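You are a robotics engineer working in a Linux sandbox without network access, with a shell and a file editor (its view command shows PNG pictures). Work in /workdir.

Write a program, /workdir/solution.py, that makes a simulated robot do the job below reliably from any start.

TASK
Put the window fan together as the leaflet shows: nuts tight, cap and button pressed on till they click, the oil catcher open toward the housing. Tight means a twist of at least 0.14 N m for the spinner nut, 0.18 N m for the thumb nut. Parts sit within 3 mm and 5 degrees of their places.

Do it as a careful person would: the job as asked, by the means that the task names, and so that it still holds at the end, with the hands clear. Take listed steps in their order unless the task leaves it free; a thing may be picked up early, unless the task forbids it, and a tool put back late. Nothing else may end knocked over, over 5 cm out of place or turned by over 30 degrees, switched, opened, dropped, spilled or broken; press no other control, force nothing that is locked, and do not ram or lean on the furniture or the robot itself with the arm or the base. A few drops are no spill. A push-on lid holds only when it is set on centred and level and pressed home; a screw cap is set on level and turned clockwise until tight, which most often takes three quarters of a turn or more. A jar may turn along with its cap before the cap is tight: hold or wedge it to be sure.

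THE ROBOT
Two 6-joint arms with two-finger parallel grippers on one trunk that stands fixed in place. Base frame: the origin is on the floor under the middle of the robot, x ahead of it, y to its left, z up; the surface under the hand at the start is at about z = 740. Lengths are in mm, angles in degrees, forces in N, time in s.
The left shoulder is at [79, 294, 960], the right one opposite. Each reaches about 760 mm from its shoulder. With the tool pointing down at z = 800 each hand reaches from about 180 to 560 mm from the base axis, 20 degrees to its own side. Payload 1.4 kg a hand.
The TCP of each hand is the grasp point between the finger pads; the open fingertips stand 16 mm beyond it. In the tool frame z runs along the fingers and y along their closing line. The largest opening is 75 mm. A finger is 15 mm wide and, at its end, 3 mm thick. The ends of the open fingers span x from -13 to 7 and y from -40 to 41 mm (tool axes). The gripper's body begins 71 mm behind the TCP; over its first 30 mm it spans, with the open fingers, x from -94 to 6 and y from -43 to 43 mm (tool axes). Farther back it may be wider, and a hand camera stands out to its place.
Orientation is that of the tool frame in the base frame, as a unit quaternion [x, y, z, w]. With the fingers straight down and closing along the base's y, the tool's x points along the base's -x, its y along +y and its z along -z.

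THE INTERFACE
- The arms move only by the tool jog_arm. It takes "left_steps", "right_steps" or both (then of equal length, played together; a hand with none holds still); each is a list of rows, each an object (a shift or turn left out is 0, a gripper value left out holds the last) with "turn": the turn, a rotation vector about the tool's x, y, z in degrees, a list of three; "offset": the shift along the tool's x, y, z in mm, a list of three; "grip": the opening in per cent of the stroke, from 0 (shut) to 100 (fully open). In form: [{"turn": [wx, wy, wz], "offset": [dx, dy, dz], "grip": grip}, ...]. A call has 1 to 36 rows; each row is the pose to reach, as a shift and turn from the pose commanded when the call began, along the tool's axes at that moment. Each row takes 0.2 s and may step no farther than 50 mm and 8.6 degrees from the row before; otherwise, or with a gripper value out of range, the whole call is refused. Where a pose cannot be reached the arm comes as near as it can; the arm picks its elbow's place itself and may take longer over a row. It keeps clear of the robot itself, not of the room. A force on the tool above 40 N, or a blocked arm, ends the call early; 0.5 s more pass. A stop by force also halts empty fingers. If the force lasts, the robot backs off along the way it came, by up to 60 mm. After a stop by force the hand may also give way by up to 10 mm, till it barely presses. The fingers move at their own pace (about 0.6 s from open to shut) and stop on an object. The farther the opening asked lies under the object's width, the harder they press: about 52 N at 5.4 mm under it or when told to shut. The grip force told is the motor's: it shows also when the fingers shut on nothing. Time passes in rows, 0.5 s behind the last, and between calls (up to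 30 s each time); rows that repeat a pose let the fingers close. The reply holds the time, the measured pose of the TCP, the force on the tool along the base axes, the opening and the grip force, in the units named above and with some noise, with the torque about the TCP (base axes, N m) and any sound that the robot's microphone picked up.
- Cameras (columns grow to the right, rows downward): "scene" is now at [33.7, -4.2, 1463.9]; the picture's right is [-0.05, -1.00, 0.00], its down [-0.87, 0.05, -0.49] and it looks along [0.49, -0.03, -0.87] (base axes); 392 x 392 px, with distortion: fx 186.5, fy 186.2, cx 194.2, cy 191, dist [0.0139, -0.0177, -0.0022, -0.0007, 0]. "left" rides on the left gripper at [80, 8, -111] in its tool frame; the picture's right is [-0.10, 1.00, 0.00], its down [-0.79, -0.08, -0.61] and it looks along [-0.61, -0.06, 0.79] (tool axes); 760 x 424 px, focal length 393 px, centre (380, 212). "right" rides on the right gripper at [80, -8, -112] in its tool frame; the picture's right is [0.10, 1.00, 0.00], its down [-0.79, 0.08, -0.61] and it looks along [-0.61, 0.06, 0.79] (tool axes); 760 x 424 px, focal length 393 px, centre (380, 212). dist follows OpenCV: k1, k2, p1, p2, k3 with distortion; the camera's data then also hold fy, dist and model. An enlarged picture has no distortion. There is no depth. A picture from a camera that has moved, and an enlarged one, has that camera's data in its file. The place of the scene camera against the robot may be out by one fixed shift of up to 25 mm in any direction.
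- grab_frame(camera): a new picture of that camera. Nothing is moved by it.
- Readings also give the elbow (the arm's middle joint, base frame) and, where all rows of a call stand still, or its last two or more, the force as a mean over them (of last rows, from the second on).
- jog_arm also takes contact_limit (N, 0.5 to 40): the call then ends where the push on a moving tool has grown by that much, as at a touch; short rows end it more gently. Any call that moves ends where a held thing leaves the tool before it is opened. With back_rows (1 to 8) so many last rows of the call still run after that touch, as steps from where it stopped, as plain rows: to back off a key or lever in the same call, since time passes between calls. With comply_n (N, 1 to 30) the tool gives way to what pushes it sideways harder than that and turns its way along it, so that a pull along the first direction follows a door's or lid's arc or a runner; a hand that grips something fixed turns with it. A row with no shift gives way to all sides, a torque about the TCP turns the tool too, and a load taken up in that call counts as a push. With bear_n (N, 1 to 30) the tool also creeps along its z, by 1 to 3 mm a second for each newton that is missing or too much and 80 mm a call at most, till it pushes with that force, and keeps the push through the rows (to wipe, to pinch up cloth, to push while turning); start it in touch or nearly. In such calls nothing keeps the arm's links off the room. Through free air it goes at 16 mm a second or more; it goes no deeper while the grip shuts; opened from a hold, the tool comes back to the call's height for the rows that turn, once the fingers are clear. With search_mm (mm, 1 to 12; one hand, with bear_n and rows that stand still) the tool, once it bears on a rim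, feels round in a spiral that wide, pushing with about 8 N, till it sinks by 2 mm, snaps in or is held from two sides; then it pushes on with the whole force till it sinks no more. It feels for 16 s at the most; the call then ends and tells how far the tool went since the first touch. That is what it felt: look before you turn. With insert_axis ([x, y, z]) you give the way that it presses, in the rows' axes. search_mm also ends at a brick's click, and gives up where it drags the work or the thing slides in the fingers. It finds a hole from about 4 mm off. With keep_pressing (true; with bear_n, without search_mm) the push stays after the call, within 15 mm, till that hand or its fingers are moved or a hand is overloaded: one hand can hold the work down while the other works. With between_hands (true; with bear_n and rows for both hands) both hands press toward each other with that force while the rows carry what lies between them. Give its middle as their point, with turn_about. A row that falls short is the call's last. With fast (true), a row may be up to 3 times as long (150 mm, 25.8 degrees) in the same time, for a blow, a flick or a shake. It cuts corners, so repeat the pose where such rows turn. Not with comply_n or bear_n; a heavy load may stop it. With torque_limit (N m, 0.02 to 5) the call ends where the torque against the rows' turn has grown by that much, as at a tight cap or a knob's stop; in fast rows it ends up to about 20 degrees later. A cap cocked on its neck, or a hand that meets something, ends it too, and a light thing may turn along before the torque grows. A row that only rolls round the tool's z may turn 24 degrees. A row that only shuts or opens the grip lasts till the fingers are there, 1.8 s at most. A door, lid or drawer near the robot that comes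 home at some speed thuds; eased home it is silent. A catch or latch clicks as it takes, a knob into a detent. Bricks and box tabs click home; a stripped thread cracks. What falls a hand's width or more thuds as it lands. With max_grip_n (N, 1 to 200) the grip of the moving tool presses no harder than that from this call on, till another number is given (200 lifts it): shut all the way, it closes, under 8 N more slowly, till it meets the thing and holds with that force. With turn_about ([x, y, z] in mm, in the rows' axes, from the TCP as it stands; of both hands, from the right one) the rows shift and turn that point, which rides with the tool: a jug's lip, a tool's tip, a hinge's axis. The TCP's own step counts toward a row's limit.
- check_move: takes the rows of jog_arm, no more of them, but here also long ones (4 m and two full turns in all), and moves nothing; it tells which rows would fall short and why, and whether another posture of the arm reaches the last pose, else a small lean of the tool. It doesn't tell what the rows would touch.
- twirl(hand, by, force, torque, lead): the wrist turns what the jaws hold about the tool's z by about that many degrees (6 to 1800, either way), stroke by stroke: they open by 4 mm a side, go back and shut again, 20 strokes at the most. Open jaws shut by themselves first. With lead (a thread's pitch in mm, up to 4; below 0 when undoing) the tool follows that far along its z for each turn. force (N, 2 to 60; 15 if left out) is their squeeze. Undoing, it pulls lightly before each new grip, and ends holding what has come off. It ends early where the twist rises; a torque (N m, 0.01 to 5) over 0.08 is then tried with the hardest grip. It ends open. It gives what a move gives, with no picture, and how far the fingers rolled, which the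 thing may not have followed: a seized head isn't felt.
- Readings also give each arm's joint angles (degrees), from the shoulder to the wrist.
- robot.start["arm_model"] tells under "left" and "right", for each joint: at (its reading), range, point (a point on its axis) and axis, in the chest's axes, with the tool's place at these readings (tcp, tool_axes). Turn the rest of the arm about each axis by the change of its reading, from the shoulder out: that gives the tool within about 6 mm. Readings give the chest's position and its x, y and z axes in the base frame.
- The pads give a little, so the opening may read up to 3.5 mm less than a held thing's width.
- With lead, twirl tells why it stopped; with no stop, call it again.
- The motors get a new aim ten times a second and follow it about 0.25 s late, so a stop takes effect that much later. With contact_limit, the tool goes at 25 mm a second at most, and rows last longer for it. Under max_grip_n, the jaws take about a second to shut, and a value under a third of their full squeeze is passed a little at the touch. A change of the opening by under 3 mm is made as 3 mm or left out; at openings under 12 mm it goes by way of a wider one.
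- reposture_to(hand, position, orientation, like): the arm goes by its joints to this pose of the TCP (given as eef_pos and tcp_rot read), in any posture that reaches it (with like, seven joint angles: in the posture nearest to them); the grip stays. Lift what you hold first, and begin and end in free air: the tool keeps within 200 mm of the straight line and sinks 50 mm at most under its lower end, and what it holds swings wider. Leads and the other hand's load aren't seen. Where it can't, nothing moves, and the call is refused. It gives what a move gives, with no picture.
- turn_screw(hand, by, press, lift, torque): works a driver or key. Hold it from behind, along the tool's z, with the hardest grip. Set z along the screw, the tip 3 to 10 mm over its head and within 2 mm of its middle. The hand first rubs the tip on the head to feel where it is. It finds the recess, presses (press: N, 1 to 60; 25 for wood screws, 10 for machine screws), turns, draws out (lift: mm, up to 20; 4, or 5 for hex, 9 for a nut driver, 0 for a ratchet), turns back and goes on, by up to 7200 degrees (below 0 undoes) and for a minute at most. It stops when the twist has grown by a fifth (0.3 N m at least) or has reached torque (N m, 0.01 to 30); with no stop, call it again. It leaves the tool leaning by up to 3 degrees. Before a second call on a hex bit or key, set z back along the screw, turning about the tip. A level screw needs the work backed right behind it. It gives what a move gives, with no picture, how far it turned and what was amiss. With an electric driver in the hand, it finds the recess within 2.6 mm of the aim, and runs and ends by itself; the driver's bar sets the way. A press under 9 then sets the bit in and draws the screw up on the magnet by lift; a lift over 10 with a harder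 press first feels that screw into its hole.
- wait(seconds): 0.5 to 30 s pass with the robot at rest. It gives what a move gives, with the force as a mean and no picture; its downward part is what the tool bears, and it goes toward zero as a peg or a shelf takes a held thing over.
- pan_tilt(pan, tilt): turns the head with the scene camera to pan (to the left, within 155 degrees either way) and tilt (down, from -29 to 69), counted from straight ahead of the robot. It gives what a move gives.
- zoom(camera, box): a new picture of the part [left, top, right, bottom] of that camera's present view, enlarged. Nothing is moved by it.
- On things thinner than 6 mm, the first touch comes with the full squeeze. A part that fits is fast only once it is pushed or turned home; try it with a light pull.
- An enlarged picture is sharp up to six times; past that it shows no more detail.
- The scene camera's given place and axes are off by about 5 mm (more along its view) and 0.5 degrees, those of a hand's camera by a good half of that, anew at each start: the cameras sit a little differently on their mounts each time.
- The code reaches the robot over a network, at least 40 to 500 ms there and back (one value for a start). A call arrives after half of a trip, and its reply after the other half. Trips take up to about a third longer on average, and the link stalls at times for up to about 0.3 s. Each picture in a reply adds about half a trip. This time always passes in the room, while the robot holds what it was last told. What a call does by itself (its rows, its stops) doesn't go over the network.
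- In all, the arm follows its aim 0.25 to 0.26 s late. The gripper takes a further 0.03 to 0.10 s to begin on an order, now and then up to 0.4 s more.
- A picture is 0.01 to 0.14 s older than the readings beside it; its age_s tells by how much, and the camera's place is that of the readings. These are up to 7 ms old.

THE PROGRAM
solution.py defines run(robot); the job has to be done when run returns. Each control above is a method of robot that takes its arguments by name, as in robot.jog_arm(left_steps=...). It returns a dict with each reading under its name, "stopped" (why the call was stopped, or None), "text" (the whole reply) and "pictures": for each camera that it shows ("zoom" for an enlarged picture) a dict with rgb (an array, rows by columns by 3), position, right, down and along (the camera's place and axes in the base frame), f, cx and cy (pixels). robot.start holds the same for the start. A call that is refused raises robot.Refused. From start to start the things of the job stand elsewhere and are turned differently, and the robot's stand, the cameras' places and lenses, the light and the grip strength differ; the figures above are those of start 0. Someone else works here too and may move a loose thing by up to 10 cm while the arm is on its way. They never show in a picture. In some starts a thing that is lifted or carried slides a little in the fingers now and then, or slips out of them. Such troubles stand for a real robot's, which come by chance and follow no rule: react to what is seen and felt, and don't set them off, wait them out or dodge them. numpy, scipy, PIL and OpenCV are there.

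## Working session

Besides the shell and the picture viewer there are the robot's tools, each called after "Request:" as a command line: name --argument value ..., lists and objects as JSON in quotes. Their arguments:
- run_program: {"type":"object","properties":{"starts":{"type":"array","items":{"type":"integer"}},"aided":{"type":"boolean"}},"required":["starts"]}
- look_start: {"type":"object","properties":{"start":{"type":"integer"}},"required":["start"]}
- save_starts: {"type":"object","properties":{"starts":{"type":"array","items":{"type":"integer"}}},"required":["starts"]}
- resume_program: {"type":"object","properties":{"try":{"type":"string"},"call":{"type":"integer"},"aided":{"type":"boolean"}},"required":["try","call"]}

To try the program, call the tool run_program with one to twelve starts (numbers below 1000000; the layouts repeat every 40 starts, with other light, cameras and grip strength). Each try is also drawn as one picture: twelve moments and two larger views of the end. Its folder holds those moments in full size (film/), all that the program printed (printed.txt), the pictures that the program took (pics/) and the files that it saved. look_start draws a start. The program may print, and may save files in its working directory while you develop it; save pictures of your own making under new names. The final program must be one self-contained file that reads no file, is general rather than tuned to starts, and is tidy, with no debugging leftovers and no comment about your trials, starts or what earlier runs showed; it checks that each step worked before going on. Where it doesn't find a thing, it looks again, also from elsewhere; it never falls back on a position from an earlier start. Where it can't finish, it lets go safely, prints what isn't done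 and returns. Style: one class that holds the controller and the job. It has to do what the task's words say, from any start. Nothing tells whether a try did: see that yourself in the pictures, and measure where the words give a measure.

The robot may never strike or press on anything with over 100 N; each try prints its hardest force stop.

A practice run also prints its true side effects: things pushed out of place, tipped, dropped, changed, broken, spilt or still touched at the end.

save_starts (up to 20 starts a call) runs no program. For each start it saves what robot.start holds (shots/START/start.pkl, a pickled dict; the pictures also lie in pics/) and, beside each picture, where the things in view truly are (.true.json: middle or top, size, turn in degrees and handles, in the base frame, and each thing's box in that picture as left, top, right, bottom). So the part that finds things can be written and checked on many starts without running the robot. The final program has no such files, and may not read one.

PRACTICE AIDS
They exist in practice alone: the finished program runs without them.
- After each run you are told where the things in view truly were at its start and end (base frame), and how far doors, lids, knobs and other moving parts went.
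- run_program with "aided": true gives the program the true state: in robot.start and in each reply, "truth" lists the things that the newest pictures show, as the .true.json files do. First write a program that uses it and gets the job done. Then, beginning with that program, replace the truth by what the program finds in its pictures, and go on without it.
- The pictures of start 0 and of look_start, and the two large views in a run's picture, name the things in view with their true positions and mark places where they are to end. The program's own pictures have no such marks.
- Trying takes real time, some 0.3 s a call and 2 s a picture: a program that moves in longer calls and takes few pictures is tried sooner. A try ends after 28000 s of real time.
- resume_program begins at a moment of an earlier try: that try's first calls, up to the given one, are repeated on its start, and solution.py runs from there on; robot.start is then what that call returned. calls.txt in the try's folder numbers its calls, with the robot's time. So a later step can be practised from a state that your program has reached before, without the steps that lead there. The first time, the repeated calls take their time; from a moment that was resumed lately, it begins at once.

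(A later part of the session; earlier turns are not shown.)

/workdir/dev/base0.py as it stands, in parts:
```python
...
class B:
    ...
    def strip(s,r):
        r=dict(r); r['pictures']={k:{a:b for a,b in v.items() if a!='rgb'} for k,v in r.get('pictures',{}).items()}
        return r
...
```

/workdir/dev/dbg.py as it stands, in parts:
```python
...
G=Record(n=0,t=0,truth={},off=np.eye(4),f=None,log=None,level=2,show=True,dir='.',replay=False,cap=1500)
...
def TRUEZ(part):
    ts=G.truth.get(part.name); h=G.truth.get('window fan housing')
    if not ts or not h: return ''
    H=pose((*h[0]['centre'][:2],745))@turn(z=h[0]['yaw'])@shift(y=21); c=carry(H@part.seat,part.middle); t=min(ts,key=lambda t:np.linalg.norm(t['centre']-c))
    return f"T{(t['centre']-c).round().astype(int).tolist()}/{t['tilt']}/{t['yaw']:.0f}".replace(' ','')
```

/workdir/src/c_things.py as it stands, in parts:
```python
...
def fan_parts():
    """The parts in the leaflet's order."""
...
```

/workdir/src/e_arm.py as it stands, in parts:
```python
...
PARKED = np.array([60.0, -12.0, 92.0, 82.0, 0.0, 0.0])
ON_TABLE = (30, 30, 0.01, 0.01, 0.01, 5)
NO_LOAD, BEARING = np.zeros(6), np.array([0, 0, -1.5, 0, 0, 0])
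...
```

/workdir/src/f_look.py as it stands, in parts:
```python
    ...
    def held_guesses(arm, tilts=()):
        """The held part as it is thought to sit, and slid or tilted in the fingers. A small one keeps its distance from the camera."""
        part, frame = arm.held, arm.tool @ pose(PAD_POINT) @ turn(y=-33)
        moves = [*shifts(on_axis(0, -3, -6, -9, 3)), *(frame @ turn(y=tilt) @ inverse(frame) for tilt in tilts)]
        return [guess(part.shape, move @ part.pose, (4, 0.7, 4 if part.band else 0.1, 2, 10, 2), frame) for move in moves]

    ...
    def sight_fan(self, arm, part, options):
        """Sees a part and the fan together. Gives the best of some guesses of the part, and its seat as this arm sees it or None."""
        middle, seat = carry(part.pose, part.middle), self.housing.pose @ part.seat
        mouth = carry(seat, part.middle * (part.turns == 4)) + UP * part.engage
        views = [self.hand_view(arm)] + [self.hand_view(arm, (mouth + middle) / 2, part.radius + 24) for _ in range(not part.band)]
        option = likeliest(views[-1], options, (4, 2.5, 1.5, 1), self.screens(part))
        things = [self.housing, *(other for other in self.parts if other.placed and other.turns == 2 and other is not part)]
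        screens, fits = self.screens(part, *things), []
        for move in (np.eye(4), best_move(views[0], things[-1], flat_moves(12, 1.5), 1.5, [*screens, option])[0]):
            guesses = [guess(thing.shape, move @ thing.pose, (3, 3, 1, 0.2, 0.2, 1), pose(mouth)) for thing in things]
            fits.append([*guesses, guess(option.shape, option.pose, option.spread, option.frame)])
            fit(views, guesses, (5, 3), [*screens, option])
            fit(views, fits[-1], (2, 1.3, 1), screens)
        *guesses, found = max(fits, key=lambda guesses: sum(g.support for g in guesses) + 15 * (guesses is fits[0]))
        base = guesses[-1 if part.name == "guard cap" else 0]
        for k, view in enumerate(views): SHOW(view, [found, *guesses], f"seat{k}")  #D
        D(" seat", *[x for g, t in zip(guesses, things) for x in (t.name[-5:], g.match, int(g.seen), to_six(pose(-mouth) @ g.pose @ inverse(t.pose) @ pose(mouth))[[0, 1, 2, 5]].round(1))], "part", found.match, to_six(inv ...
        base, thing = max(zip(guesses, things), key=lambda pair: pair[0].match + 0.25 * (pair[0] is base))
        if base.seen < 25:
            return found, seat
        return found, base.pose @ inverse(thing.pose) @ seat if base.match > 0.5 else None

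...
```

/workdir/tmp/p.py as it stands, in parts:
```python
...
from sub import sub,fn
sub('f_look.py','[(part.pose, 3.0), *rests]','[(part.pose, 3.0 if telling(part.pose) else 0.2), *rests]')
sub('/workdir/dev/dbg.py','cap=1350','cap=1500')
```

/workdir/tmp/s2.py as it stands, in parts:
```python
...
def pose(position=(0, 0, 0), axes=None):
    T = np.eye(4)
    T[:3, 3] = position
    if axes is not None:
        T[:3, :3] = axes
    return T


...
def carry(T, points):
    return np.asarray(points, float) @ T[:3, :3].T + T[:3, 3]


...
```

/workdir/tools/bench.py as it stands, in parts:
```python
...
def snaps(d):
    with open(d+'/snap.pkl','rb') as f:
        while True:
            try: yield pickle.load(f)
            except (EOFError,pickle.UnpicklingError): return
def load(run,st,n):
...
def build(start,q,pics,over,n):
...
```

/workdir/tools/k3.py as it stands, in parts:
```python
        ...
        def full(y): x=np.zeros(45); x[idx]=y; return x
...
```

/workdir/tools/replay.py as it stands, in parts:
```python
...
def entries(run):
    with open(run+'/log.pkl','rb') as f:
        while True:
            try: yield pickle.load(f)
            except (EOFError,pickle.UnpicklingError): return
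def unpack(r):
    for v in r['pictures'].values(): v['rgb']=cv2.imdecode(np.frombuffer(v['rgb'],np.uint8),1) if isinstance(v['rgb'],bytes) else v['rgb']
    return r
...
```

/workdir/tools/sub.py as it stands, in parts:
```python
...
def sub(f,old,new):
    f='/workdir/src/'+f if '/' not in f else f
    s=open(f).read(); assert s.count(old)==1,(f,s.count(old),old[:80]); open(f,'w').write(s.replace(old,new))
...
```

```bash
cd /workdir; cat src/c_things.py; cat dev/dbg.py dev/main.py; cat tools/bench.py tools/s.sh tools/l.sh
```

```text
# ---------------------------------------------------------------- the gripper and the fan

TABLE, BOARD_TOP = 740.0, 750.0
BOARD_HALF, BOARD_GYRATION = np.array([165.0, 140.0]), 130.0
WASHER_REST = np.array([110.0, -105.0, 18.0])  # the top of a boss on a board
STUDS = ((-82.8, 82.8), (82.8, -82.8))
BUTTON_PIN = (35.0, -129.0)
BORE, HOUSING_TOP, FEET = 80.8, 60.0, 5.0
BLUE = (-0.17, -0.48, -0.53, 0.35, 0.15, 0.15)
STROKE, SHUT = 75.0, 3.0
PAD_POINT = np.array([0.5, 0.0, 10.0])
# A finger's edge as its camera sees it; y counts from the face of the pad.
FINGER_EDGE = np.array([(7, 21, -45), (7, 7.2, -12.1), (6.3, 2.8, 15.7), (6.3, 0, 15.7), (-4.1, 0, 15.7), (-9.8, -0.4, 8),
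                        (-21.3, 0.2, -3), (-33, 0.9, -17), (-45, 1.6, -31)])


@functools.cache
def gripper_shape(opening, solid=True):
    shape, seen_from = new_shape(2.0), unit((0.6, 0, -0.8))
    for side in (1, -1):
        edge, root, back = ((np.array(p) + (0, opening / 2, 0)) * (1, side, 1) for p in (
            FINGER_EDGE, [(7, 0, -63), (7, 27, -63), (-75, 0, -63)], [(-4.1, 2.8, 15.7), (7, 0, -12.1), (-33, 7.2, -17)]))
        for a, b in zip(edge, edge[1:]):
            add_line(shape, a, b, seen_from, seen_from, weight=3.0 if a[2] == b[2] else 1.0)
        add_solid(shape, np.r_[edge[1:8], back], shrink=-0.8)
        add_solid(shape, np.r_[edge[[0, 1, 7, 8]], back[1:], root], shrink=-0.8)
    add_solid(shape, corners((-94, -62, -240), (8, 62, -60)), shrink=-1.0)
    shape.solids = shape.solids if solid else []
    return shape


def gripper_balls(opening):
    """Balls that fill the fingers, the gripper's body, its camera and the wrist."""
    tip, heel = (5.2, 1.4, 14.5, 1.4), (-3.5, 1.4, 14.5, 1.4)
    rods = [(tip, tip), (heel, heel), (tip, heel), (tip, (3.6, 3.6, -12, 3.6)), ((3.6, 3.6, -12, 3.6), (-4, 13, -56, 12)),
            (heel, (-26, 3.6, -13, 3.6)), ((-26, 3.6, -13, 3.6), (-66, 10, -62, 10)), ((0, 1.6, 12, 1.6), (-35, 11, -58, 11))]
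    finger = np.concatenate([samples(a, b, 0.8 * (a[3] + b[3])) for a, b in rods]) + (0, opening / 2, 0, 0)
    camera = carry(shift(80, 0, -112) @ turn(y=-37.7), grid((-11, 11), (-21, -7, 7, 21), (-12, 12)))
    return np.r_[finger, finger * (1, -1, 1, 1), grid((-80, -55, -30, -5), (-33, -11, 11, 33), (-72,), (14,)),
                 grid((-91,), range(-40, 41, 10), (-58,), (5,)), grid((-44,), (0,), (-115, -160, -200, -240), (45,)),
                 grid((20, 45), (0,), (-108,), (15,)), grid((80,), (-8, 8), (-112,), (14,)), np.c_[camera, np.full(len(camera), 3)]]


def free_run(tool, way, thing):
    """How far the shut fingers go along a way till they meet a thing."""
    return np.argmax(clearance(shifts(np.outer(range(60), way)) @ tool, gripper_balls(SHUT), [thing]) < 0)


def housing_shape():
    shape = add_box(new_shape(4.0), (-105, -105, 0), (105, 105, HOUSING_TOP), 1.0, foot=0.3)
    shape.solids[0].hollow = hull(np.r_[circle(BORE + 0.5, 6.3, 48), circle(BORE + 0.5, 200, 48)], 0.5)
    add_lathe(shape, [(100, HOUSING_TOP), (BORE, HOUSING_TOP, 1.0), (BORE, 6.3, 0, 0.2), (0, 6.3)], solid=False)
    add_lathe(shape, [(29.7, 5), (29.7, 19, 2.0), (0, 19)])
    add_box(shape, (13, -146.7, 0), (56.8, -100, 30), 2.0, foot=0.3)
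    add_box(shape, (-70.2, -137.1, 0), (-9.7, -100, 26.8), 0.5, ((-66.9, -133.8, 3), (-13, -90, 60)), foot=0.3)
    for side in (-1, 1):
        for y, half in ((26.1, 70.4), (52.2, 48.3)):
            for end in (-half, half):
                add_line(shape, (end, side * y - 9, 6), (end, side * y + 9, 6), weight=0.3)
    add_solid(shape, corners((-90, -90, -FEET), (90, 90, 0)))
    shape.spacing = 1.5
    add_lathe(shape, [(3.9, 19), (3.9, 81.3, 1.0), (0, 81.3)])
    add_lathe(shape, [(3, 30), (3, 40.6, 0.7), (0, 40.6)], BUTTON_PIN)
    for at in STUDS:
        add_lathe(shape, [(8, HOUSING_TOP), (8, 98, 0.5), (0, 98)], at)
        add_lathe(shape, [(2.8, 98), (2.8, 114.4, 0.7), (0, 114.4)], at)
    return shape


def guard_shape():
    shape = add_lathe(new_shape(4.0), [(0, 0), (96.2, 0, 0, 0.5), (96.2, 40), (92.2, 40), (92.2, 37)])
    for a, side in itertools.product(range(0, 360, 45), (-2, 2)):
        add_line(shape, *carry(turn(z=a), [(30, side, 40), (88, side, 40)]), weight=0.3)
    shape.spacing = 1.2
    add_lathe(shape, [(20, 40), (20, 52, 0.5), (0, 52)])
    add_lathe(shape, [(3.9, 52), (3.9, 60, 0.7), (0, 60)])
    for at in STUDS:
        add_lathe(shape, [(0, 36), (12, 36), (12, 40), (4.3, 40), (4.3, 36)], at, bore=4.3)
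        out = unit(np.r_[at, 0])
        for side in (np.cross(UP, out), np.cross(out, UP)):
            for z, face in ((36, -UP), (40, UP)):
                add_line(shape, 97 * out + 7.6 * side + z * UP, 107 * out + 7.6 * side + z * UP, face, side)
        add_solid(shape, carry(turn(z=heading(out)), corners((95, -7.6, 36), (110, 7.6, 40))))
    return shape


def round_shape(spacing, *profiles, bore=None):
    shape = new_shape(spacing)
    for profile in profiles:
        add_lathe(shape, profile, bore=bore)
    return shape


def bush(radius, height):
    return [(4.5, 2), (4.5, 1, 0, 0.3), (5.5, 0), (radius, 0), (radius, height), (5.5, height, 0, 0.5), (4.5, height - 1, 0, 0.5), (4.5, 2)]


def wheel_shape():
    shape = round_shape(1.5, bush(19.95, 30), bore=5.5)
    return add_solid(shape, np.r_[circle(70, 2), circle(70, 17)], np.r_[circle(20, -9), circle(20, 40)])


def kind(name, shape, colour, seat, width, grips, turns=36, fastening=None, engage=0.0, band=None, weight=0.1):
    """A part of the fan.

    colour: brightness and two hues against the table's, then their spreads. seat: its pose on the housing.
    width, grips: what the fingers close on, and where. turns: in how many ways it looks the same about its axis.
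    engage: how far over its seat it first meets the housing. band: of a large part, the radii by which it is known.
    """
    body = np.concatenate([solid.points for solid in shape.solids])
    radius = np.hypot(*shape.solids[0 if turns == 2 else -1].points[:, :2].T).max()
    face = np.concatenate([circle(r, 0) for r in (np.linspace(*band, 4) * 0.95 if band else np.linspace(0.4, 0.7, 4) * radius)])
    return Record(name=name, shape=shape, colour=np.reshape(colour, (2, 3)), seat=seat, width=width, grips=np.array(grips, float),
                  turns=turns, fastening=fastening, engage=engage, band=band, weight=weight, body=body, pose=None, placed=False,
                  middle=UP * body[:, 2].max() / 2, radius=radius, face=face, done=False, sure=False, last=None, doubts=[],
                  reversible=name in ("brass spacer", "red washer"))


def on_axis(*heights):
    return grid((0,), (0,), heights)


def fan_housing():
    housing = kind("housing", housing_shape(), (0.38, 0.02, 0.07, 0.1, 0.05, 0.05), np.eye(4), 0, (), turns=1, band=(83, 110))
    housing.radius = 105.0
    return housing


def fan_parts():
    """The parts in the leaflet's order."""
    ring = round_shape(3.0, [(76.4, 30), (76.4, 0), (78, 0), (80, 36)], [(79.8, 40), (79.8, 52), (76.4, 52), (76.4, 40)],
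                       [(80, 36), (89, 36), (89, 38), (80, 41)], bore=76.4)
    spinner = round_shape(1.2, [(4, 5), (4, 0), (15.85, 0), (15.85, 16.2), (11.3, 22.2, 0, 0.3), (0.5, 26, 0, 0), (0, 26)])
    thumb_nut = round_shape(1.0, [(3.2, 2), (3.6, 0), (8, 0), (8, 4)],
                            [(8, 4), (13.1, 4), (13.1, 16), (4.2, 16, 0, 0.5), (3.2, 15), (3.2, 5)], bore=4.2)
    cap = round_shape(1.2, [(3.5, 5), (3.5, 0), (16.72, 0), (16.72, 10.7, 0.5), (8, 12.6, 0, 0), (0, 13)])
    button = round_shape(1.0, [(3.5, 5), (3.5, 0), (12.2, 0), (12.2, 12, 0, 0.5), (12.2, 17.9), (10.06, 20), (0, 20)])
    catcher = add_box(new_shape(2.0), (-25, -25, 0), (25, 25, 26), 2.8, ((-22, -22, 3), (22, 22, 40)))
    return [
        kind("brass spacer", round_shape(1.0, bush(11, 12), bore=5.5), (-0.35, 0.24, 1.0, 0.3, 0.08, 0.22), shift(z=20.5), 22,
             on_axis(8, 10, 12), engage=61, weight=0.35),
        kind("grease ring", ring, (-0.35, -0.01, -0.02, 0.17, 0.05, 0.05), shift(z=25), 3.5,
             grid((0,), (-78.1, 78.1), (48, 51)), engage=35, band=(78, 94), weight=0.9),
        kind("fan wheel", wheel_shape(), BLUE, shift(z=32.5), 40, on_axis(24, 27), engage=49, band=(8, 68), weight=0.6),
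        kind("red washer", round_shape(1.0, bush(13, 5), bore=5.5), (-0.42, 0.86, 0.6, 0.3, 0.2, 0.2), shift(z=62.5), 26,
             on_axis(6, 8), engage=19),
        kind("spinner nut", spinner, (0.38, 0, -0.01, 0.14, 0.07, 0.08), shift(z=67.5), 31, on_axis(9, 11, 13), fastening=0.14, engage=14),
        kind("fan guard", guard_shape(), (0.28, 0.02, 0.07, 0.14, 0.05, 0.06), shift(z=62), 40, on_axis(48, 50), turns=2,
             engage=16, band=(25, 95), weight=1.2),
        *(kind("thumb nut", thumb_nut, (-1.05, 0, -0.03, 0.3, 0.08, 0.1), shift(*at, 102), 26, on_axis(9, 11, 13), fastening=0.18,
               engage=12) for at in STUDS),
        kind("guard cap", cap, BLUE, shift(z=115), 34, on_axis(8, 10), fastening="click", engage=7),
        kind("oil catcher", catcher, (-0.2, 0.33, 1.03, 0.4, 0.1, 0.24), shift(-40, -132.4, 30) @ turn(x=-90), 50,
             grid((-11, 0, 11), (0,), (13,)), turns=4, engage=24),
        kind("speed button", button, (-0.3, -0.02, -0.04, 0.18, 0.04, 0.05), shift(*BUTTON_PIN, 31), 24.5, on_axis(9, 11, 13),
             fastening="click", engage=11),
    ]


def board_pushes():
    """Pushes on a board's edge under which a finger doesn't slide: the point, the way, the length and the board's move."""
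    for out, along, slant in itertools.product(circle(1, 0, 4), np.linspace(-0.85, 0.85, 7), range(-45, 46, 15)):
        point, way = np.r_[BOARD_HALF, 0] * (out + along * np.cross(UP, out)), carry(turn(z=slant), -out)
        lever = np.cross(UP, point) / BOARD_GYRATION
        force = np.linalg.solve(np.eye(3) + np.outer(lever, lever), way)
        for length in range(20, 81, 15) if angle(force, -out) < 28 else ():
            yield point, way, length, pose(length * force) @ turn(z=np.degrees(length * lever @ force / BOARD_GYRATION))


def like(part, T, model):
    """Of the poses in which a part looks as in T, the one that is turned most like `model`."""
    x, y = (T[:3, :3].T @ model[:3, :2]).T
    twist = heading(x + 2 * np.cross(y, UP))
    return T @ turn(z=twist if part.turns > 4 else twist - wrap(twist, 360 / part.turns))


def grasps_of(part):
    """Tool poses in a part's frame, by grip point, tilt, turn under which the part sits the same, and other turn."""
    yaws = np.array([turn(z=a) for a in range(0, 360, 10)])
    yaws = yaws[None, ::9] if part.turns == 4 else yaws.reshape(part.turns, -1, 4, 4)
    tilts = np.array([tool_down(0, tilt) @ pose(-PAD_POINT) for tilt in range(-180, 180, 5)])
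    return yaws @ (shifts(part.grips)[:, None] @ tilts)[:, :, None, None]


def way_off(tools):
    """The upward direction in which open fingers leave what lies between them."""
    closing = tools[..., :3, 1]
    return unit(UP - closing * closing[..., 2:])




# ---- dev only
import pickle as _pk, os as _os, time as _time, traceback as _tb
np.set_printoptions(precision=2,suppress=True,linewidth=250)
G=Record(n=0,t=0,truth={},off=np.eye(4),f=None,log=None,level=2,show=True,dir='.',replay=False,cap=1500)
def D(*a,level=1):
    if G.f is None: G.f=open(G.dir+'/dbg.txt','w')
    print(f'{G.n}'+'.'*(level-1),*[f'{x:.2f}' if isinstance(x,(float,np.floating)) else ' '.join(str(x).split()).replace('[ ','[') if isinstance(x,np.ndarray) else x for x in a],file=G.f); G.f.flush()
def SHOW(view,things,tag):
    if not G.show: return
    im=np.ascontiguousarray(view.rgb[...,::-1].astype(np.uint8))
    for t,c in zip(things,((0,0,255),(0,200,0),(255,0,255),(255,100,0))*9):
        for u in traced(view,t)[1]: cv2.circle(im,(int(u[0]*16),int(u[1]*16)),12,c,-1,cv2.LINE_AA,4)
    cv2.imwrite(f'{G.dir}/o{G.n:04d}_{tag}.jpg',im)
def WHERE(part,gauge=False):
    if part.pose is None: return 'NONE'
    H=part.name=='housing'; T=part.pose@pose((0,-21,59.5) if H else part.middle); ts=G.truth.get('window fan housing' if H else part.name)
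    s=f'{T[:3,3].round(1)} tilt {angle(T[:3,2],UP):.0f} dir {heading(T[:3,2]):.0f} yaw {heading(T[:3,0]):.1f}'
    if ts:
        t=min(ts,key=lambda t:np.linalg.norm(t['centre']-T[:3,3]))
        if gauge: G.off=pose((*t['centre'][:2],0))@turn(z=wrap(t['yaw']-heading(T[:3,0]))*.5)@pose((*-T[:2,3],0))
        s+=f" | err {(carry(G.off,T[:3,3])-t['centre']).round(1)} tilt {t['tilt']} yaw {t['yaw']}"
    return ' '.join(s.split())
def _note(r):
    G.t=r.get('t',G.t); by={}
    if 'left_eef_pos' in r: G.r=r
    for t in r.get('truth') or (): by.setdefault(t['name'],[]).append(t)
    for k,v in by.items():
        if k=='thumb nut' and len(v)==1: v=v+sorted(G.truth.get(k,[]),key=lambda t:-np.linalg.norm(np.subtract(t['centre'],v[0]['centre'])))[:1]
        G.truth[k]=v
def _pack(r):
    r=dict(r); r['pictures']={k:{**v,'rgb':cv2.imencode('.png',np.asarray(v['rgb']),[cv2.IMWRITE_PNG_COMPRESSION,1])[1].tobytes()} for k,v in r.get('pictures',{}).items()}; return r
def SNAP(s):
    arms=[{**{k:v for k,v in vars(a).items() if k!='sightings'},'held':[k for k,p in enumerate(s.parts) if p is a.held]} for a in s.arms]
    return dict(n=G.n,arms=arms,parts=[(p.pose,p.placed) for p in s.parts],housing=s.housing.pose,boards=[(b.pose,b.home) for b in s.boards],scene=s.scene and s.scene.pose,fixtures=[f.pose for f in s.fixtures],off=G.off,truth=G.truth)
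class Rec:
    def __init__(s,robot):
        s.t0=_time.time(); s.snap=open('snap.pkl','wb'); s.robot=robot; s.start=robot.start; s.Refused=robot.Refused; G.log=open('log.pkl','wb'); _pk.dump(('start',{},_pack(robot.start)),G.log); _note(robot.start)
    def __getattr__(s,name):
        def f(**kw):
            G.n+=1
            if hasattr(G,'s') and (name!='jog_arm' or G.n%5==0): _pk.dump(SNAP(G.s),s.snap); s.snap.flush()
            if G.n>G.cap: raise KeyError('call cap')
            try: r=getattr(s.robot,name)(**kw)
            except s.Refused as e: _pk.dump((name,kw,str(e)),G.log); D('REFUSED',name,e); raise
            _pk.dump((name,kw,_pack(r)),G.log); G.log.flush(); _note(r); _os.path.exists('/workdir/tmp/STOP') and 1/0
            if name not in('zoom','grab_frame','check_move'):
                x=[l for l in r['text'].split('\n') if l.split(':')[0] not in s.start and 'allow a turn' not in l and 'mean force' not in l and 'stops so far' not in l]
                if x: D('TEXT',x)
            return r
        return f
def TRUEZ(part):
    ts=G.truth.get(part.name); h=G.truth.get('window fan housing')
    if not ts or not h: return ''
    H=pose((*h[0]['centre'][:2],745))@turn(z=h[0]['yaw'])@shift(y=21); c=carry(H@part.seat,part.middle); t=min(ts,key=lambda t:np.linalg.norm(t['centre']-c))
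    return f"T{(t['centre']-c).round().astype(int).tolist()}/{t['tilt']}/{t['yaw']:.0f}".replace(' ','')
def run(robot):
  try:
    s=FanAssembly(robot if G.replay else Rec(robot)); G.s=s; s.assemble()
    v=s.scene_view(s.housing.pose[:3,3]+60*UP,160); SHOW(v,[],'end'); D('END',*[TRUEZ(p) for p in s.parts])
  except Exception: D(_tb.format_exc())
# from bench import * ; s=load('013',2,633) -> controller in the state just before call n; picture calls give the logged pictures from n on
import sys,glob,pickle,time; sys.path.insert(0,'/workdir/tools')
from replay import entries,unpack
exec(compile(''.join(open(f).read() for f in sorted(glob.glob('/workdir/src/*.py')))+open('/workdir/dev/dbg.py').read(),'all','exec'))
G.f=sys.stdout; G.dir='/workdir/tmp'
def snaps(d):
    with open(d+'/snap.pkl','rb') as f:
        while True:
            try: yield pickle.load(f)
            except (EOFError,pickle.UnpicklingError): return
def load(run,st,n):
    d=glob.glob(f'/workdir/runs/{run}_start{st}')[0]; q=[x for x in snaps(d) if x['n']<=n][-1]; pics=[]; over=None
    for k,(name,kw,r) in enumerate(entries(d)):
        if k==0: start=unpack(r)
        elif k<n and name=='grab_frame' and kw['camera']=='scene': over=r
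        elif k>=n:
            if name not in('zoom','grab_frame'): break
            pics.append(unpack(r))
    return build(start,q,pics,over,n)
def build(start,q,pics,over,n):
    def pic(**kw):
        r=pics.pop(0) if len(pics)>1 else pics[0]; _note(r); p=list(r['pictures'].values())[0]
        return {**r,'pictures':{k:p for k in('zoom','left','right','scene')}}
    s=FanAssembly(Record(start=start,zoom=pic,grab_frame=pic)); G.n,G.off,G.truth=n,q['off'],q['truth']
    for p,(T,pl) in zip(s.parts,q['parts']): p.pose,p.placed,p.done=T,pl,pl
    for a,v in zip(s.arms,q['arms']): vars(a).update(v); a.held=s.parts[v['held'][0]] if v['held'] else None
    shape=add_box(new_shape(6.0),(*-BOARD_HALF,0),(*BOARD_HALF,10),1.0)
    s.housing.pose=q['housing']; s.boards=[Record(shape=shape,pose=T,home=h,middle=UP) for T,h in q['boards']]; s.scene=guess(None,q['scene'],[1]*6)
    s.fixtures[0].pose=q['fixtures'][0]
    for T in q['fixtures'][1:]: s.fixtures.append(Record(shape=add_solid(new_shape(),corners((175,-225,0),(315,225,330))),pose=T))
    s.overview=new_view(unpack(over)['pictures']['scene'],s.scene)
    s.overview.table=np.median(sample(s.overview.rgb,project(s.overview,grid(range(220,330,10),range(-450,450,10),(TABLE,)))[None])[0],0)
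    s.chart=Record(hues=np.zeros(CHART_SIZE+(3,)),eye=np.array([34,0,1464.])); s.P={p.name.split()[-1]:p for p in s.parts}
    s.arm=min(s.arms,key=lambda a:abs(a.links[0])+(a.links[1]<0)*100)
    return s
#!/bin/bash
# s.sh run : short summary of each start
for d in /workdir/runs/$1_start*; do echo "== $(basename $d) $(grep DONE $d/dbg.txt | awk '{printf "%s ",$1}')"; grep -E 'TROUBLE|TEXT|Error|TIGHT|board|REFUSED|^[0-9]* found|line ' $d/dbg.txt | grep -v -E 'heard: (snap|click).\]|torque grew' | cut -c1-${2:-170} | head -${3:-14}; grep END $d/dbg.txt | sed -E 's#/-?[0-9]+( |$)# #g'; done
#!/bin/bash
# l.sh run start from to [all]
awk -v a=$3 -v b=$4 '$1+0>=a && $1+0<=b' /workdir/runs/$1_start$2/dbg.txt | if [ -z "$5" ]; then grep -v '^[0-9]*\.'; else cat; fi | cut -c1-170
```

```bash
cd /workdir; grep -n "TROUBLE" runs/018_start{18,12,19,41,53}/dbg.txt | head -20; grep -h " seat " runs/018_start*/dbg.txt | awk '{print}' | head -5; grep -h " seat " runs/01[678]_start*/dbg.txt | python3 -c "
import sys,re,numpy as np
rows=[]
for l in sys.stdin:
    m=re.findall(r'(using|guard) ([\d.]+) (\d+) \[([^\]]*)\]',l)
    for n,ma,se,v in m:
        rows.append((n=='guard',len(m),float(ma),int(se),*map(float,v.split())))
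r=np.array(rows); np.set_printoptions(precision=2,suppress=True,linewidth=200)
for g in (0,1):
  for lo,hi in ((0,25),(25,80),(80,150),(150,300),(300,9999)):
    q=r[(r[:,0]==g)&(r[:,3]>=lo)&(r[:,3]<hi)]
    if len(q): print(g,lo,hi,len(q),'match',q[:,2].mean().round(2),'mean',q[:,4:].mean(0),'sd',q[:,4:].std(0),'p98',np.percentile(np.abs(q[:,4:]),98,axis=0),'max',np.abs(q[:,4:]).max(0))
"
```

```text
runs/018_start18/dbg.txt:412:477 TROUBLE it doesn't sit on its seat
runs/018_start18/dbg.txt:439:493 TROUBLE no hand can take it as it lies
runs/018_start18/dbg.txt:542:684 TROUBLE no hand can take it as it lies
runs/018_start18/dbg.txt:563:700 TROUBLE no hand can take it as it lies
runs/018_start18/dbg.txt:584:716 TROUBLE no hand can take it as it lies
runs/018_start18/dbg.txt:636:742 TROUBLE it isn't to be seen
runs/018_start18/dbg.txt:657:758 TROUBLE no hand can take it as it lies
runs/018_start18/dbg.txt:679:774 TROUBLE no hand can take it as it lies
runs/018_start12/dbg.txt:663:880 TROUBLE it doesn't go on
runs/018_start19/dbg.txt:717:947 TROUBLE it doesn't sit on its seat
runs/018_start41/dbg.txt:604:816 TROUBLE it isn't where it was
runs/018_start53/dbg.txt:233:198 TROUBLE the fingers missed it
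150  seat using 0.79 444 [-0.2 -0.1 0.2 -0. ] part 0.99 [-0. 0. 0. 0. 0. -0.]
153  seat using 0.81 490 [-0.2 -0.4 0.5 -0. ] part 0.99 [0. 0. 0. -0. 0.1 0. ]
168  seat using 0.78 477 [-0.2 -0.6 -0.3 0. ] part 0.97 [-0.1 -0.5 -0.9 -0.3 -0.3 0. ]
183  seat using 0.85 205 [-0.3 -0.4 0.2 -0. ] part 0.90 [-0.1 0. -0.1 -0.4 0.1 0.1]
186  seat using 0.87 215 [0.4 -0.4 -0.3 0.1] part 0.97 [-0. -0. 0.1 -0. 0. 0. ]
0 0 25 120 match 0.35 mean [-0.2  -0.19 -0.05  0.01] sd [0.69 0.7  0.21 0.09] p98 [2.4  1.7  0.86 0.26] max [3.3 2.7 1.2 0.5]
0 25 80 214 match 0.89 mean [ 0.24 -0.08 -0.19 -0.03] sd [1.15 1.01 0.5  0.36] p98 [2.   2.75 1.2  0.97] max [11.7  3.8  1.6  1.1]
0 80 150 257 match 0.89 mean [ 0.45 -0.16 -0.09 -0.06] sd [1.32 1.08 0.51 0.3 ] p98 [4.59 3.42 1.39 0.9 ] max [7.5 5.1 1.7 1.3]
0 150 300 421 match 0.87 mean [-0.22 -0.09 -0.07 -0.05] sd [0.67 0.74 0.43 0.16] p98 [1.8  1.86 1.   0.4 ] max [2.2 3.6 1.4 1.1]
0 300 9999 159 match 0.83 mean [ 0.24 -0.1  -0.1  -0.01] sd [0.59 0.63 0.47 0.13] p98 [1.82 1.7  1.1  0.38] max [2.9 2.6 1.3 0.4]
1 80 150 105 match 0.94 mean [ 0.6  -0.37 -0.93 -0.17] sd [0.67 0.92 0.38 0.21] p98 [2.   2.19 1.7  0.69] max [2.2 2.4 1.9 0.8]
1 150 300 123 match 0.87 mean [ 0.27  0.11 -0.97 -0.02] sd [1.   0.98 0.71 0.32] p98 [2.56 2.47 2.16 0.81] max [3.4 3.7 3.1 1.4]
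1 300 9999 324 match 0.85 mean [ 0.77 -0.3  -0.96 -0.08] sd [1.14 1.17 0.49 0.28] p98 [4.11 3.35 2.   0.9 ] max [7.6 5.9 2.6 1.9]
```

```bash
cd /workdir; cat src/d_vision.py | sed -n 1,150p
```

```text
# ---------------------------------------------------------------- pictures

OPPONENT = np.array([[0.33, 0.34, 0.33], [0.6, -0.6, 0], [0.3, 0.3, -0.6]], np.float32)


def given_pose(picture):
    u, _, v = np.linalg.svd(np.array([picture["right"], picture["down"], picture["along"]]).T)
    return pose(picture["position"], u @ v)


def new_view(picture, camera):
    """A picture, and the record that holds its camera's true pose."""
    rgb = np.asarray(picture["rgb"], np.float32)
    return Record(rgb=rgb, image=cv2.GaussianBlur(rgb, (0, 0), 0.9) @ OPPONENT.T, camera=camera, f=picture["f"],
                  centre=np.array([picture["cx"], picture["cy"]]) - 0.5, size=np.array(rgb.shape[1::-1]), fields={})


def project(view, points):
    local = carry(inverse(view.camera.pose), points)
    return local[..., :2] / np.maximum(local[..., 2:], 1) * view.f + view.centre


def margin(view, pixels):
    return np.minimum(pixels, view.size - 1 - pixels).min(-1)


def pixels_per_mm(view, point):
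    return view.f / max(carry(inverse(view.camera.pose), point)[2], 50)


def sample(image, pixels):
    return cv2.remap(image, pixels.astype(np.float32), None, cv2.INTER_LINEAR, borderMode=cv2.BORDER_REPLICATE)


def guess(shape, T, spread, frame=None):
    """A pose to be fitted: it may shift and turn by about `spread` along and about the axes of `frame`."""
    return Record(shape=shape, pose=T, spread=np.array(spread, float), frame=pose(T[:3, 3]) if frame is None else frame,
                  first=T, step=np.zeros(6), match=0.0, support=0.0, seen=0.0)


def traced(view, thing, screens=()):
    """The outline of a thing in a view, as far as the screens leave it free: points, pixels, directions, weights."""
    eye = view.camera.pose[:3, 3]
    points, tangent, weight = outline(thing.shape, carry(inverse(thing.pose), eye))
    points, tangent = carry(thing.pose, points), tangent @ thing.pose[:3, :3].T
    pixels = project(view, points)
    keep = margin(view, pixels) > 3
    for screen in screens:
        local = inverse(screen.pose)
        keep[keep] = ~hidden(screen.shape, carry(local, eye), carry(local, points[keep]))
    return points[keep], pixels[keep], unit(project(view, points + 0.1 * tangent) - pixels)[keep], weight[keep]


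def edge_field(image, blur):
    """The strength and doubled direction of the edges at each pixel, spread by `blur`."""
    gx, gy = (cv2.Sobel(image, cv2.CV_32F, *order, scale=1 / 8) for order in ((1, 0), (0, 1)))
    xx, yy, xy = (gx * gx).sum(2), (gy * gy).sum(2), (gx * gy).sum(2)
    strength = np.sqrt(xx + yy) + 1e-6
    return cv2.GaussianBlur(np.dstack([xx - yy, 2 * xy]) / (strength * (strength + 5))[..., None], (0, 0), blur)


def best_move(view, thing, moves, slack, screens=()):
    """Which of some small moves lays a thing's outline best on the edges, give or take `slack` mm; and how well."""
    points, _, along, weight = (column[::1 + len(column) // 250] for column in traced(view, thing, screens))
    if len(points) < 10:
        return np.eye(4), 0.0
    blur = max(1, round(slack * pixels_per_mm(view, points.mean(0))))
    if blur not in view.fields:
        view.fields[blur] = edge_field(view.image, blur)
    pixels = project(view, points @ moves[:, :3, :3].transpose(0, 2, 1) + moves[:, None, :3, 3])
    wanted = np.c_[along[:, 1] ** 2 - along[:, 0] ** 2, -2 * along[:, 0] * along[:, 1]] * weight[:, None]
    score = ((sample(view.fields[blur], pixels) * wanted).sum(2) * (margin(view, pixels) > 0)).sum(1) / weight.sum()
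    return moves[score.argmax()], score.max()


def flat_moves(reach, step):
    steps = np.arange(-reach, reach + 1e-6, step)
    return shifts(grid(steps, steps, (0,)))


def edges_near(view, thing, screens, reach):
    """Across each sample of a thing's outline, the strongest edges within `reach` mm."""
    points, pixels, along, weight = traced(view, thing, screens)
    if len(points) < 8:
        return None
    scale = pixels_per_mm(view, points.mean(0))
    across = np.c_[-along[:, 1], along[:, 0]]
    local = carry(inverse(view.camera.pose), points)
    slope = np.c_[across, -(across * local[:, :2]).sum(1) / local[:, 2]] * (view.f / local[:, 2:]) @ view.camera.pose[:3, :3].T
    reach = int(np.clip(reach * scale, 3, 60))
    steps = np.arange(-reach - 2, reach + 3)
    line = pixels[:, None] + steps[:, None] * across[:, None]
    profile = sum(sample(view.image, line + side * along[:, None]) for side in (-1.5, 0, 1.5)) / 3
    change = np.linalg.norm(profile[:, 2:] - profile[:, :-2], axis=2) / 2
    a, b, c = change[:, :-2], change[:, 1:-1], change[:, 2:]
    peaks = np.where((b >= a) & (b > c) & (b > 1.0), b, 0)
    offsets = steps[2:-2] + 0.5 * (a - c) / np.minimum(a - 2 * b + c, -1e-6)
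    best = np.argsort(-peaks, 1)[:, :4]
    peaks = np.take_along_axis(peaks, best, 1)
    return Record(view=view, thing=thing, points=points, slope=slope, weight=weight, reach=reach, scale=scale,
                  offsets=np.where(peaks > 0, np.take_along_axis(offsets, best, 1), 0), strengths=peaks / (peaks + 4))


def fit(views, things, reaches, screens=(), cameras=()):
    """Moves the guesses of things and cameras till the outlines lie on the edges, seeking them ever nearer.

    Each thing is left with `match` (the share of its outline on an edge), `support` (a score to compare guesses by)
    and `seen` (how much of it shows); each guess with `information`, the inverse of its covariance.
    """
    unknowns = [*things, *cameras]
    columns = {id(u): slice(6 * k, 6 * k + 6) for k, u in enumerate(unknowns)}
    prior = np.diag(np.concatenate([u.spread for u in unknowns]) ** -2)
    x = np.concatenate([u.step for u in unknowns])
    for reach in reaches:
        terms = [edges_near(view, thing, [*screens, *(t for t in things if t is not thing)], reach)
                 for view in views for thing in things]
        terms, start = [term for term in terms if term], x
        for term in terms:
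            term.J = np.zeros((len(term.points), len(x)))
            for u, sign in ((term.thing, 1), (term.view.camera, -1)):
                if id(u) in columns:
                    lever = np.radians(np.cross(term.points - carry(u.frame, u.step[:3]), term.slope))
                    term.J[:, columns[id(u)]] = sign * np.c_[term.slope @ u.frame[:3, :3], lever @ u.frame[:3, :3]]
        for narrowing in (2.0, 2.6, 3.3, 4.0):
            H, pull = prior.copy(), -prior @ start
            for term in terms:
                sigma = max(term.reach / narrowing, 0.9)
                misses = term.offsets - (term.J @ (x - start))[:, None]
                scores = term.strengths * np.exp(-0.5 * (misses / sigma) ** 2)
                term.scores = scores.max(1)
                weight = term.scores * term.weight * min(1.0, 80 / term.weight.sum()) / sigma ** 2
                H += term.J.T * weight @ term.J
                pull += term.J.T @ (weight * term.offsets[np.arange(len(weight)), scores.argmax(1)])
            x = start + np.linalg.solve(H, pull)
        for u in unknowns:
            u.step, u.information = x[columns[id(u)]], H[columns[id(u)], columns[id(u)]]
            u.pose = u.frame @ from_six(u.step) @ inverse(u.frame) @ u.first
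    for thing in things:
        own = [term for term in terms if term.thing is thing]
        thing.seen = sum(term.weight.sum() for term in own)
        thing.match = sum(term.weight @ (term.scores > 0.2) for term in own) / max(thing.seen, 10)
        thing.support = sum(term.weight @ (term.scores - 0.2) for term in own)


def likeliest(view, options, reaches, screens):
    """Fits some guesses of a thing one by one; gives the first, unless another is clearly better."""
    for option in options:
        fit([view], [option], reaches, screens)
    return max(options, key=lambda option: option.support * (1.1 if option is options[0] else 1.0))
```

```bash
cd /workdir; grep " seat " runs/01[678]_start*/dbg.txt | python3 -c "
import sys,re,numpy as np
for l in sys.stdin:
    m=re.findall(r'(using|guard) ([\d.]+) (\d+) \[([^\]]*)\]',l)
    if any(np.hypot(*map(float,v.split()[:2]))>3.5 for n,ma,se,v in m): print(l.replace('runs/','').replace('/dbg.txt','').strip()[:150])
"; tools/l.sh 018 18 455 478
```

```text
016_start1:897  seat using 0.83 338 [0. -0.1 -0.8 -0. ] guard 0.83 237 [1.4 3.7 -0.1 -1.4] part 1.00 [-1.7 0. -2.5 0.4 8.4 0. ]
016_start13:258  seat using 0.91 182 [-0.9 3.6 0.1 0.2] part 0.97 [-0.1 0. 0.1 0.1 -0.1 0. ]
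016_start13:949  seat using 0.78 365 [0.5 -0.4 -0.2 -0.1] guard 0.88 268 [2.7 -2.6 -1. 0.5] part 0.96 [0.8 -0.2 -0.6 -1.6 -4.4 -0.4]
016_start15:1122  seat using 0.94 60 [1.7 -3. -0.5 -0.4] guard 0.87 531 [2.4 -3.4 -1.2 -0.5] part 0.98 [0.2 0.2 0.2 1.9 -3.8 0.3]
016_start5:854  seat using 0.82 333 [2.9 1.4 -0.2 0.2] guard 0.95 684 [3.3 1.3 -1. 0.5] part 0.71 [-0.1 0.1 1. -0.2 0.2 0.4]
016_start8:248  seat using 0.87 79 [3.6 -1.8 -1.2 0.9] part 0.83 [-0.1 0.1 0.1 -0.2 -0.1 0.2]
016_start8:602  seat using 0.69 34 [11.7 3.8 -1.1 0.5] part 0.79 [-0. -0.2 0.5 0. 0.2 0.1]
017_start15:258  seat using 0.76 58 [1.4 3.5 -1.5 -0.1] part 0.95 [-0.1 -0. 0.7 -0. -0.3 0.1]
017_start15:588  seat using 0.94 16 [-3.1 -2.7 -0. 0. ] guard 0.89 258 [0.3 0.5 -1.3 -0.1] part 0.94 [-0.4 -0. -0.4 0.1 0.2 -0. ]
017_start15:929  seat using 0.77 263 [-0.2 1.8 -0.2 0.7] guard 0.75 533 [-1.3 3.3 -1.4 0.5] part 0.97 [6.7 -0.1 4.3 0.9 -6.1 0.6]
017_start15:956  seat using 0.88 354 [1.2 1.7 -0.5 0.2] guard 0.70 529 [2.7 5.9 -0.3 -1.3] part 1.00 [0.1 -0. 0. 0.4 -1.5 0. ]
017_start15:975  seat using 0.82 365 [0.4 0.2 -0.5 -0.1] guard 0.85 371 [4.2 -0.8 -2. -0.2] part 0.92 [0.5 -0.4 -0.4 0.5 0.6 0.3]
017_start17:778  seat using 0.82 354 [0.3 0. -0.2 -0.1] guard 0.73 601 [3.8 1.2 -0.7 -1.4] part 0.99 [-0. 0.2 0.1 -0.6 -1. -0.1]
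017_start4:865  seat using 0.88 340 [0.4 0.1 -0.6 0.1] guard 0.75 346 [1.4 4.4 0.3 -1.9] part 0.94 [0.1 0.1 0. 0. -0.6 -0.3]
018_start12:473  seat using 0.79 21 [-3.3 -2.7 0. 0. ] guard 0.91 245 [-1.1 -0.8 -1.1 -0. ] part 0.96 [-0. 0.2 -0.1 0. 0.1 -0. ]
018_start12:770  seat using 0.85 366 [2. 1.4 -0.6 0.4] guard 0.75 383 [3.7 1. -1. -0.1] part 1.00 [-2.5 0. -1.2 0.4 7.1 -0.4]
018_start12:783  seat using 0.79 358 [0.8 -0.6 -0.9 -0.1] guard 0.80 307 [4. -1.9 -2.2 -0.6] part 0.92 [0.7 -0.1 0.1 0.6 0.2 0.1]
018_start14:185  seat using 0.91 99 [3.2 -2. -1.7 0.6] part 0.85 [-0.1 0.2 0.2 -0.1 -0.1 0.1]
018_start14:187  seat using 0.91 110 [3.3 -1.7 -1.2 0.3] part 0.85 [0. -0. -0. 0. -0. -0.]
018_start14:196  seat using 0.89 112 [2.9 -2.2 -1. 0.4] part 0.84 [0. 0. -0. 0. -0.1 -0. ]
018_start14:209  seat using 0.88 111 [4.2 -1.5 -1.4 0.5] part 0.85 [0. -0.1 0. -0. -0.1 0. ]
018_start14:222  seat using 0.87 112 [3.3 -2. -1.1 0.4] part 0.86 [0. 0. -0. 0. -0. 0.]
018_start14:235  seat using 0.87 110 [2.9 -2. -0.8 0.2] part 0.86 [-0. 0. 0. -0. -0.1 0. ]
018_start14:257  seat using 0.86 112 [2.9 -2.1 -1.1 0.1] part 0.87 [-0. 0.1 0.1 -0. -0.1 0. ]
018_start15:950  seat using 0.87 366 [1.4 1.7 -0.2 0.1] guard 0.79 419 [3.7 2. -0.7 -0.1] part 1.00 [-0. -0. 0.1 0.2 -0.2 -0. ]
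018_start18:461  seat using 0.86 61 [3.6 2.8 0.7 -0.7] guard 0.92 291 [2.3 1.8 1.4 -0.1] part 0.91 [-0. 0. 0. 0. -0. -0.]
018_start41:862  seat using 0.83 335 [0.3 -0.5 -0.4 -0.4] guard 0.85 184 [3.4 -1.1 -1.8 -0.6] part 0.91 [1. -0.2 0.1 0.6 0.2 0.3]
018_start42:864  seat using 0.97 116 [6.6 3.7 0.7 0.1] guard 0.88 420 [6.2 3.3 -0.1 0.1] part 0.92 [0. 0. -0. 1.7 0.1 0.2]
018_start42:867  seat using 0.95 106 [6.7 4. 0.8 0.2] guard 0.90 408 [6.2 3.4 0.2 0.1] part 1.00 [-0. -0. 0. 0.7 0.4 0.1]
018_start42:882  seat using 0.86 101 [7.5 4.9 -0.2 0.2] guard 0.79 395 [7.6 5.1 1.5 0.2] part 0.98 [-0.1 0.1 0.1 1.9 2.2 0.2]
018_start42:894  seat using 0.91 113 [4.6 4.9 0.1 0.4] guard 0.92 384 [4.5 3.8 0.1 0.3] part 0.97 [0. 0. 0. -0.7 0. -0. ]
018_start42:904  seat using 0.97 115 [5. 3.5 0.8 0.1] guard 0.90 379 [4.5 2.7 0.1 0. ] part 0.99 [0.1 -0.1 -0. -0.8 -2.5 -0.1]
018_start42:920  seat using 0.97 106 [4.6 5.1 -0.4 0.4] guard 0.93 476 [4.2 4.4 -1. 0.2] part 0.97 [1.9 0.2 1.1 -1.9 -0.2 0.1]
018_start48:251  seat using 0.91 83 [4.5 -1.9 -1.2 1. ] part 0.82 [-0. -0.2 -0. -0. -0. 0.1]
018_start48:1066  seat using 0.83 335 [0.8 0.1 -0.1 -0.1] guard 0.77 333 [1.9 3. -0.2 -1. ] part 0.89 [-0.3 -0.1 2.2 0.9 0.8 0.4]
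018_start53:224  seat using 0.88 147 [2.7 2.4 0.1 0.3] part 0.98 [-0. -0. 0.2 0.3 0. -0.1]
018_start53:902  seat using 0.85 368 [2.4 1.7 -0.2 0.1] guard 0.77 418 [3.5 0.9 -0.4 0.2] part 1.00 [-0.1 0.1 0.1 -0.3 -0.1 0. ]
458  seat using 0.92 60 [1. 0.6 -0.1 -0.7] guard 0.91 278 [0.6 1.3 -0.8 -0.1] part 0.92 [0. -0. 0. -0. 0.1 0. ]
461  seat using 0.86 61 [3.6 2.8 0.7 -0.7] guard 0.92 291 [2.3 1.8 1.4 -0.1] part 0.91 [-0. 0. 0. 0. -0. -0.]
463   lower 11.29 10.50 [0.1 -0.8 10.5 -0.2 -0.1 0.1] T[2,3,12]/0/-169
464   lower 6.29 10.30 [0.1 -1.1 10.3 -0.2 -0.1 0.1] T[2,3,12]/0/-169
465   lower 4.29 10.16 [0.1 -1.5 10.2 -0.3 -0. 0.1] T[2,3,12]/0/-169
467   jiggle 8.23 [-2.3 -7.7 8.3 -1.8 0.7 0.4] T[8,7,10]/1/-169
469   nut on 6.34 T[9,7,8]/2/-169
474  seat using 0.92 26 [0.4 1. -0.3 -0.3] guard 0.94 151 [0. 1.4 -0.5 0.2] part 0.41 [-12.3 -6.9 -9.4 1. 3.2 0.1]
477  seat using 0.91 15 [0.4 0.9 0.1 0.1] guard 0.90 139 [-0.3 1.2 -1.1 -0.2] part 0.40 [-12.1 -8.2 0.5 1.7 0.7 0.1]
477 TROUBLE it doesn't sit on its seat
```

```bash
cd /workdir; cat tools/t_gap.py; cat tools/mkcache.py; cat tools/sub.py; df -h /workdir | tail -1; du -sh runs; python3 - <<'E'
import sys; sys.path.insert(0,'/workdir/tools')
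from bench import *
s=load('018',18,460); print(G.truth['thumb nut'], G.truth['window fan housing'])
E
```

```text
# offline: sight_seated and inspect on logged moments
from bench import *
import re,io
run=sys.argv[1]; out={}; G.f=io.StringIO(); G.show=False; bad=[]
for st in sys.argv[2:]:
    d=f'/workdir/runs/{run}_start{st}'; done=0
    for l in open(d+'/dbg.txt'):
        m=re.match(r'(\d+)\.? +(\w+)',l)
        if not m: continue
        n,w=int(m[1]),m[2]
        if w=='DONE': done+=1
        if w=='gap':
            band=fan_parts()[done].band; s=load(run,st,n-(not band)); part=s.parts[done]; g,seat=s.sight_seated(s.arm,part); z=int(TRUEZ(part).split(',')[2].split(']')[0])
            out.setdefault(part.name,[]).append(f"{g-z:+.0f}" if abs(g-z)<2 else f"({st}:{n} {g:.1f} T{z})")
        if w=='inspect':
            s=load(run,st,n); part=s.parts[done]; G.f=io.StringIO()
            try:
                s.inspect(s.arm,part); t=G.f.getvalue().strip().split('\n')[-1]; e=np.array(re.search(r'err \[(.*?)\]',t)[1].split(),float)
                if np.linalg.norm(e)>4.2 or part.turns==4: bad.append(f"{st}:{n} {part.name} {re.search(r' (\d\.\d\d) ',t)[1]} {re.search('tilt.*?yaw',t)[0]} e{e} sure {part.sure} j3 {s.arm.links[2]:.0f}")
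            except RuntimeError as e: bad.append(f'{st}:{n} {part.name} FAIL')
for k,v in out.items(): print(k,*v)
print(*bad,sep='\n')
# cache of logged inspect moments: python3 mkcache.py RUN starts...
from bench import *
import re,os
run=sys.argv[1]; os.makedirs('/workdir/tmp/cache',exist_ok=True)
for st in sys.argv[2:]:
    d=f'/workdir/runs/{run}_start{st}'; want={}; done=0; lastmiss=-9
    for l in open(d+'/dbg.txt'):
        m=re.match(r'(\d+) (inspect|MISS) ([a-z]+ [a-z]+) ',l)
        if ' DONE ' in l: done+=1
        if m:
            n=int(m[1])
            if n!=lastmiss+1: want[n]=(m[3],done,l.strip())
            if m[2]=='MISS': lastmiss=n
    S=list(snaps(d)); out={n:dict(q=[x for x in S if x['n']<=n][-1],name=v[0],done=v[1],line=v[2],pics=[]) for n,v in want.items()}; over=None
    for k,(name,kw,r) in enumerate(entries(d)):
        if k==0: start=r
        elif name=='grab_frame' and kw['camera']=='scene': over=r
        for n in (k,k-1):
            if n in out and name in('zoom','grab_frame'): out[n]['pics'].append(r); out[n]['over']=over
    pickle.dump((start,out),open(f'/workdir/tmp/cache/insp_{run}_{st}.pkl','wb'))
# usage from python: from sub import sub ; sub(file, old, new)
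def sub(f,old,new):
    f='/workdir/src/'+f if '/' not in f else f
    s=open(f).read(); assert s.count(old)==1,(f,s.count(old),old[:80]); open(f,'w').write(s.replace(old,new))
def fn(f,name,new):
    "replace a whole def"
    import re
    f='/workdir/src/'+f; s=open(f).read(); m=re.search(r'^( *)(@staticmethod\n *)?def '+name+r'\(.*\n((\1 .*|)\n)*',s,re.M); assert m,name
    old=m.group(0); tail=old[len(old.rstrip('\n')):]
    open(f,'w').write(s[:m.start()]+(new.strip('\n')+tail if new.strip() else '')+s[m.end():])
/dev/vda        252G  8.0G   74G  10% /
6.4G	runs
[{'name': 'thumb nut', 'centre': [455.0, -347.0, 758.0], 'size': [27.0, 27.0, 16.0], 'yaw': 167.0, 'tilt': 0, 'foot_top_z': [750.0, 766.0]}, {'name': 'thumb nut', 'centre': [570.0, 8.0, 875.0], 'size': [27.0, 27.0, 16.0], 'yaw': -169.0, 'tilt': 0, 'foot_top_z': [867.0, 883.0]}] [{'name': 'window fan housing', 'centre': [470.0, -79.0, 799.0], 'size': [210.0, 252.0, 119.0], 'yaw': -88.0, 'tilt': 0, 'foot_top_z': [740.0, 859.0]}]
```

```bash
cd /workdir; python3 - <<'E'
import sys; sys.path.insert(0,'/workdir/tools')
from sub import *
sub('f_look.py',"(3, 3, 1, 0.2, 0.2, 1), pose(mouth))","FAN_PLAY, pose(mouth))")
sub('e_arm.py',"ON_TABLE = (30, 30, 0.01, 0.01, 0.01, 5)","ON_TABLE, FAN_PLAY = (30, 30, 0.01, 0.01, 0.01, 5), (3, 3, 1, 0.2, 0.2, 1)")
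E
cat > tools/t_aim.py <<'E'
# offline: sight_fan with a held part, under several priors
import bench
from bench import *
import re,io
run=sys.argv[1]; G.f=io.StringIO(); G.show=False; rows=[]
P=[(3,3,1,.2,.2,1),(1.3,1.3,1.3,.2,.2,.6),(.7,.7,.7,.15,.15,.4),(.4,.4,.4,.1,.1,.25)]
for st in sys.argv[2:]:
    d=f'/workdir/runs/{run}_start{st}'; want={}; done=0
    for l in open(d+'/dbg.txt'):
        if ' DONE ' in l: done+=1
        if '  seat ' in l: want[int(l.split()[0])-(not fan_parts()[done].band)]=[]
    S=list(snaps(d)); over=None
    for k,(name,kw,r) in enumerate(entries(d)):
        if k==0: start=unpack(r)
        elif name=='grab_frame' and kw['camera']=='scene': over=r
        for n in (k,k-1):
            if n in want and name in('zoom','grab_frame'): want[n].append(r)
    for n,pics in want.items():
        q=[x for x in S if x['n']<=n][-1]
        if not any(a['held'] for a in q['arms']): continue
        es=[]
        for p in P:
            bench.FAN_PLAY=p; s=build(start,q,[unpack(r) for r in pics],over,n); arm=[a for a in s.arms if a.held][0]; part=arm.held
            held,seat=s.sight_fan(arm,part,s.held_guesses(arm)); t=np.array(eval(TRUEZ(part)[1:].split('/')[0]))
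            es.append(np.full(3,np.nan) if seat is None else carry(held.pose,part.middle)-carry(seat,part.middle)-t)
        rows.append((st,n,[k for k,p in enumerate(s.parts) if p is part][0],np.array(es)))
pickle.dump(rows,open(f'/workdir/tmp/aim_{run}_{sys.argv[2]}.pkl','wb'))
E
cd tools; (OMP_NUM_THREADS=1 timeout 560 python3 t_aim.py 018 12 14 16 18 15 19 & OMP_NUM_THREADS=1 timeout 560 python3 t_aim.py 018 42 47 50 41 48 53 & wait); ls ../tmp/aim*
```

```text
../tmp/aim_018_12.pkl
../tmp/aim_018_42.pkl
```

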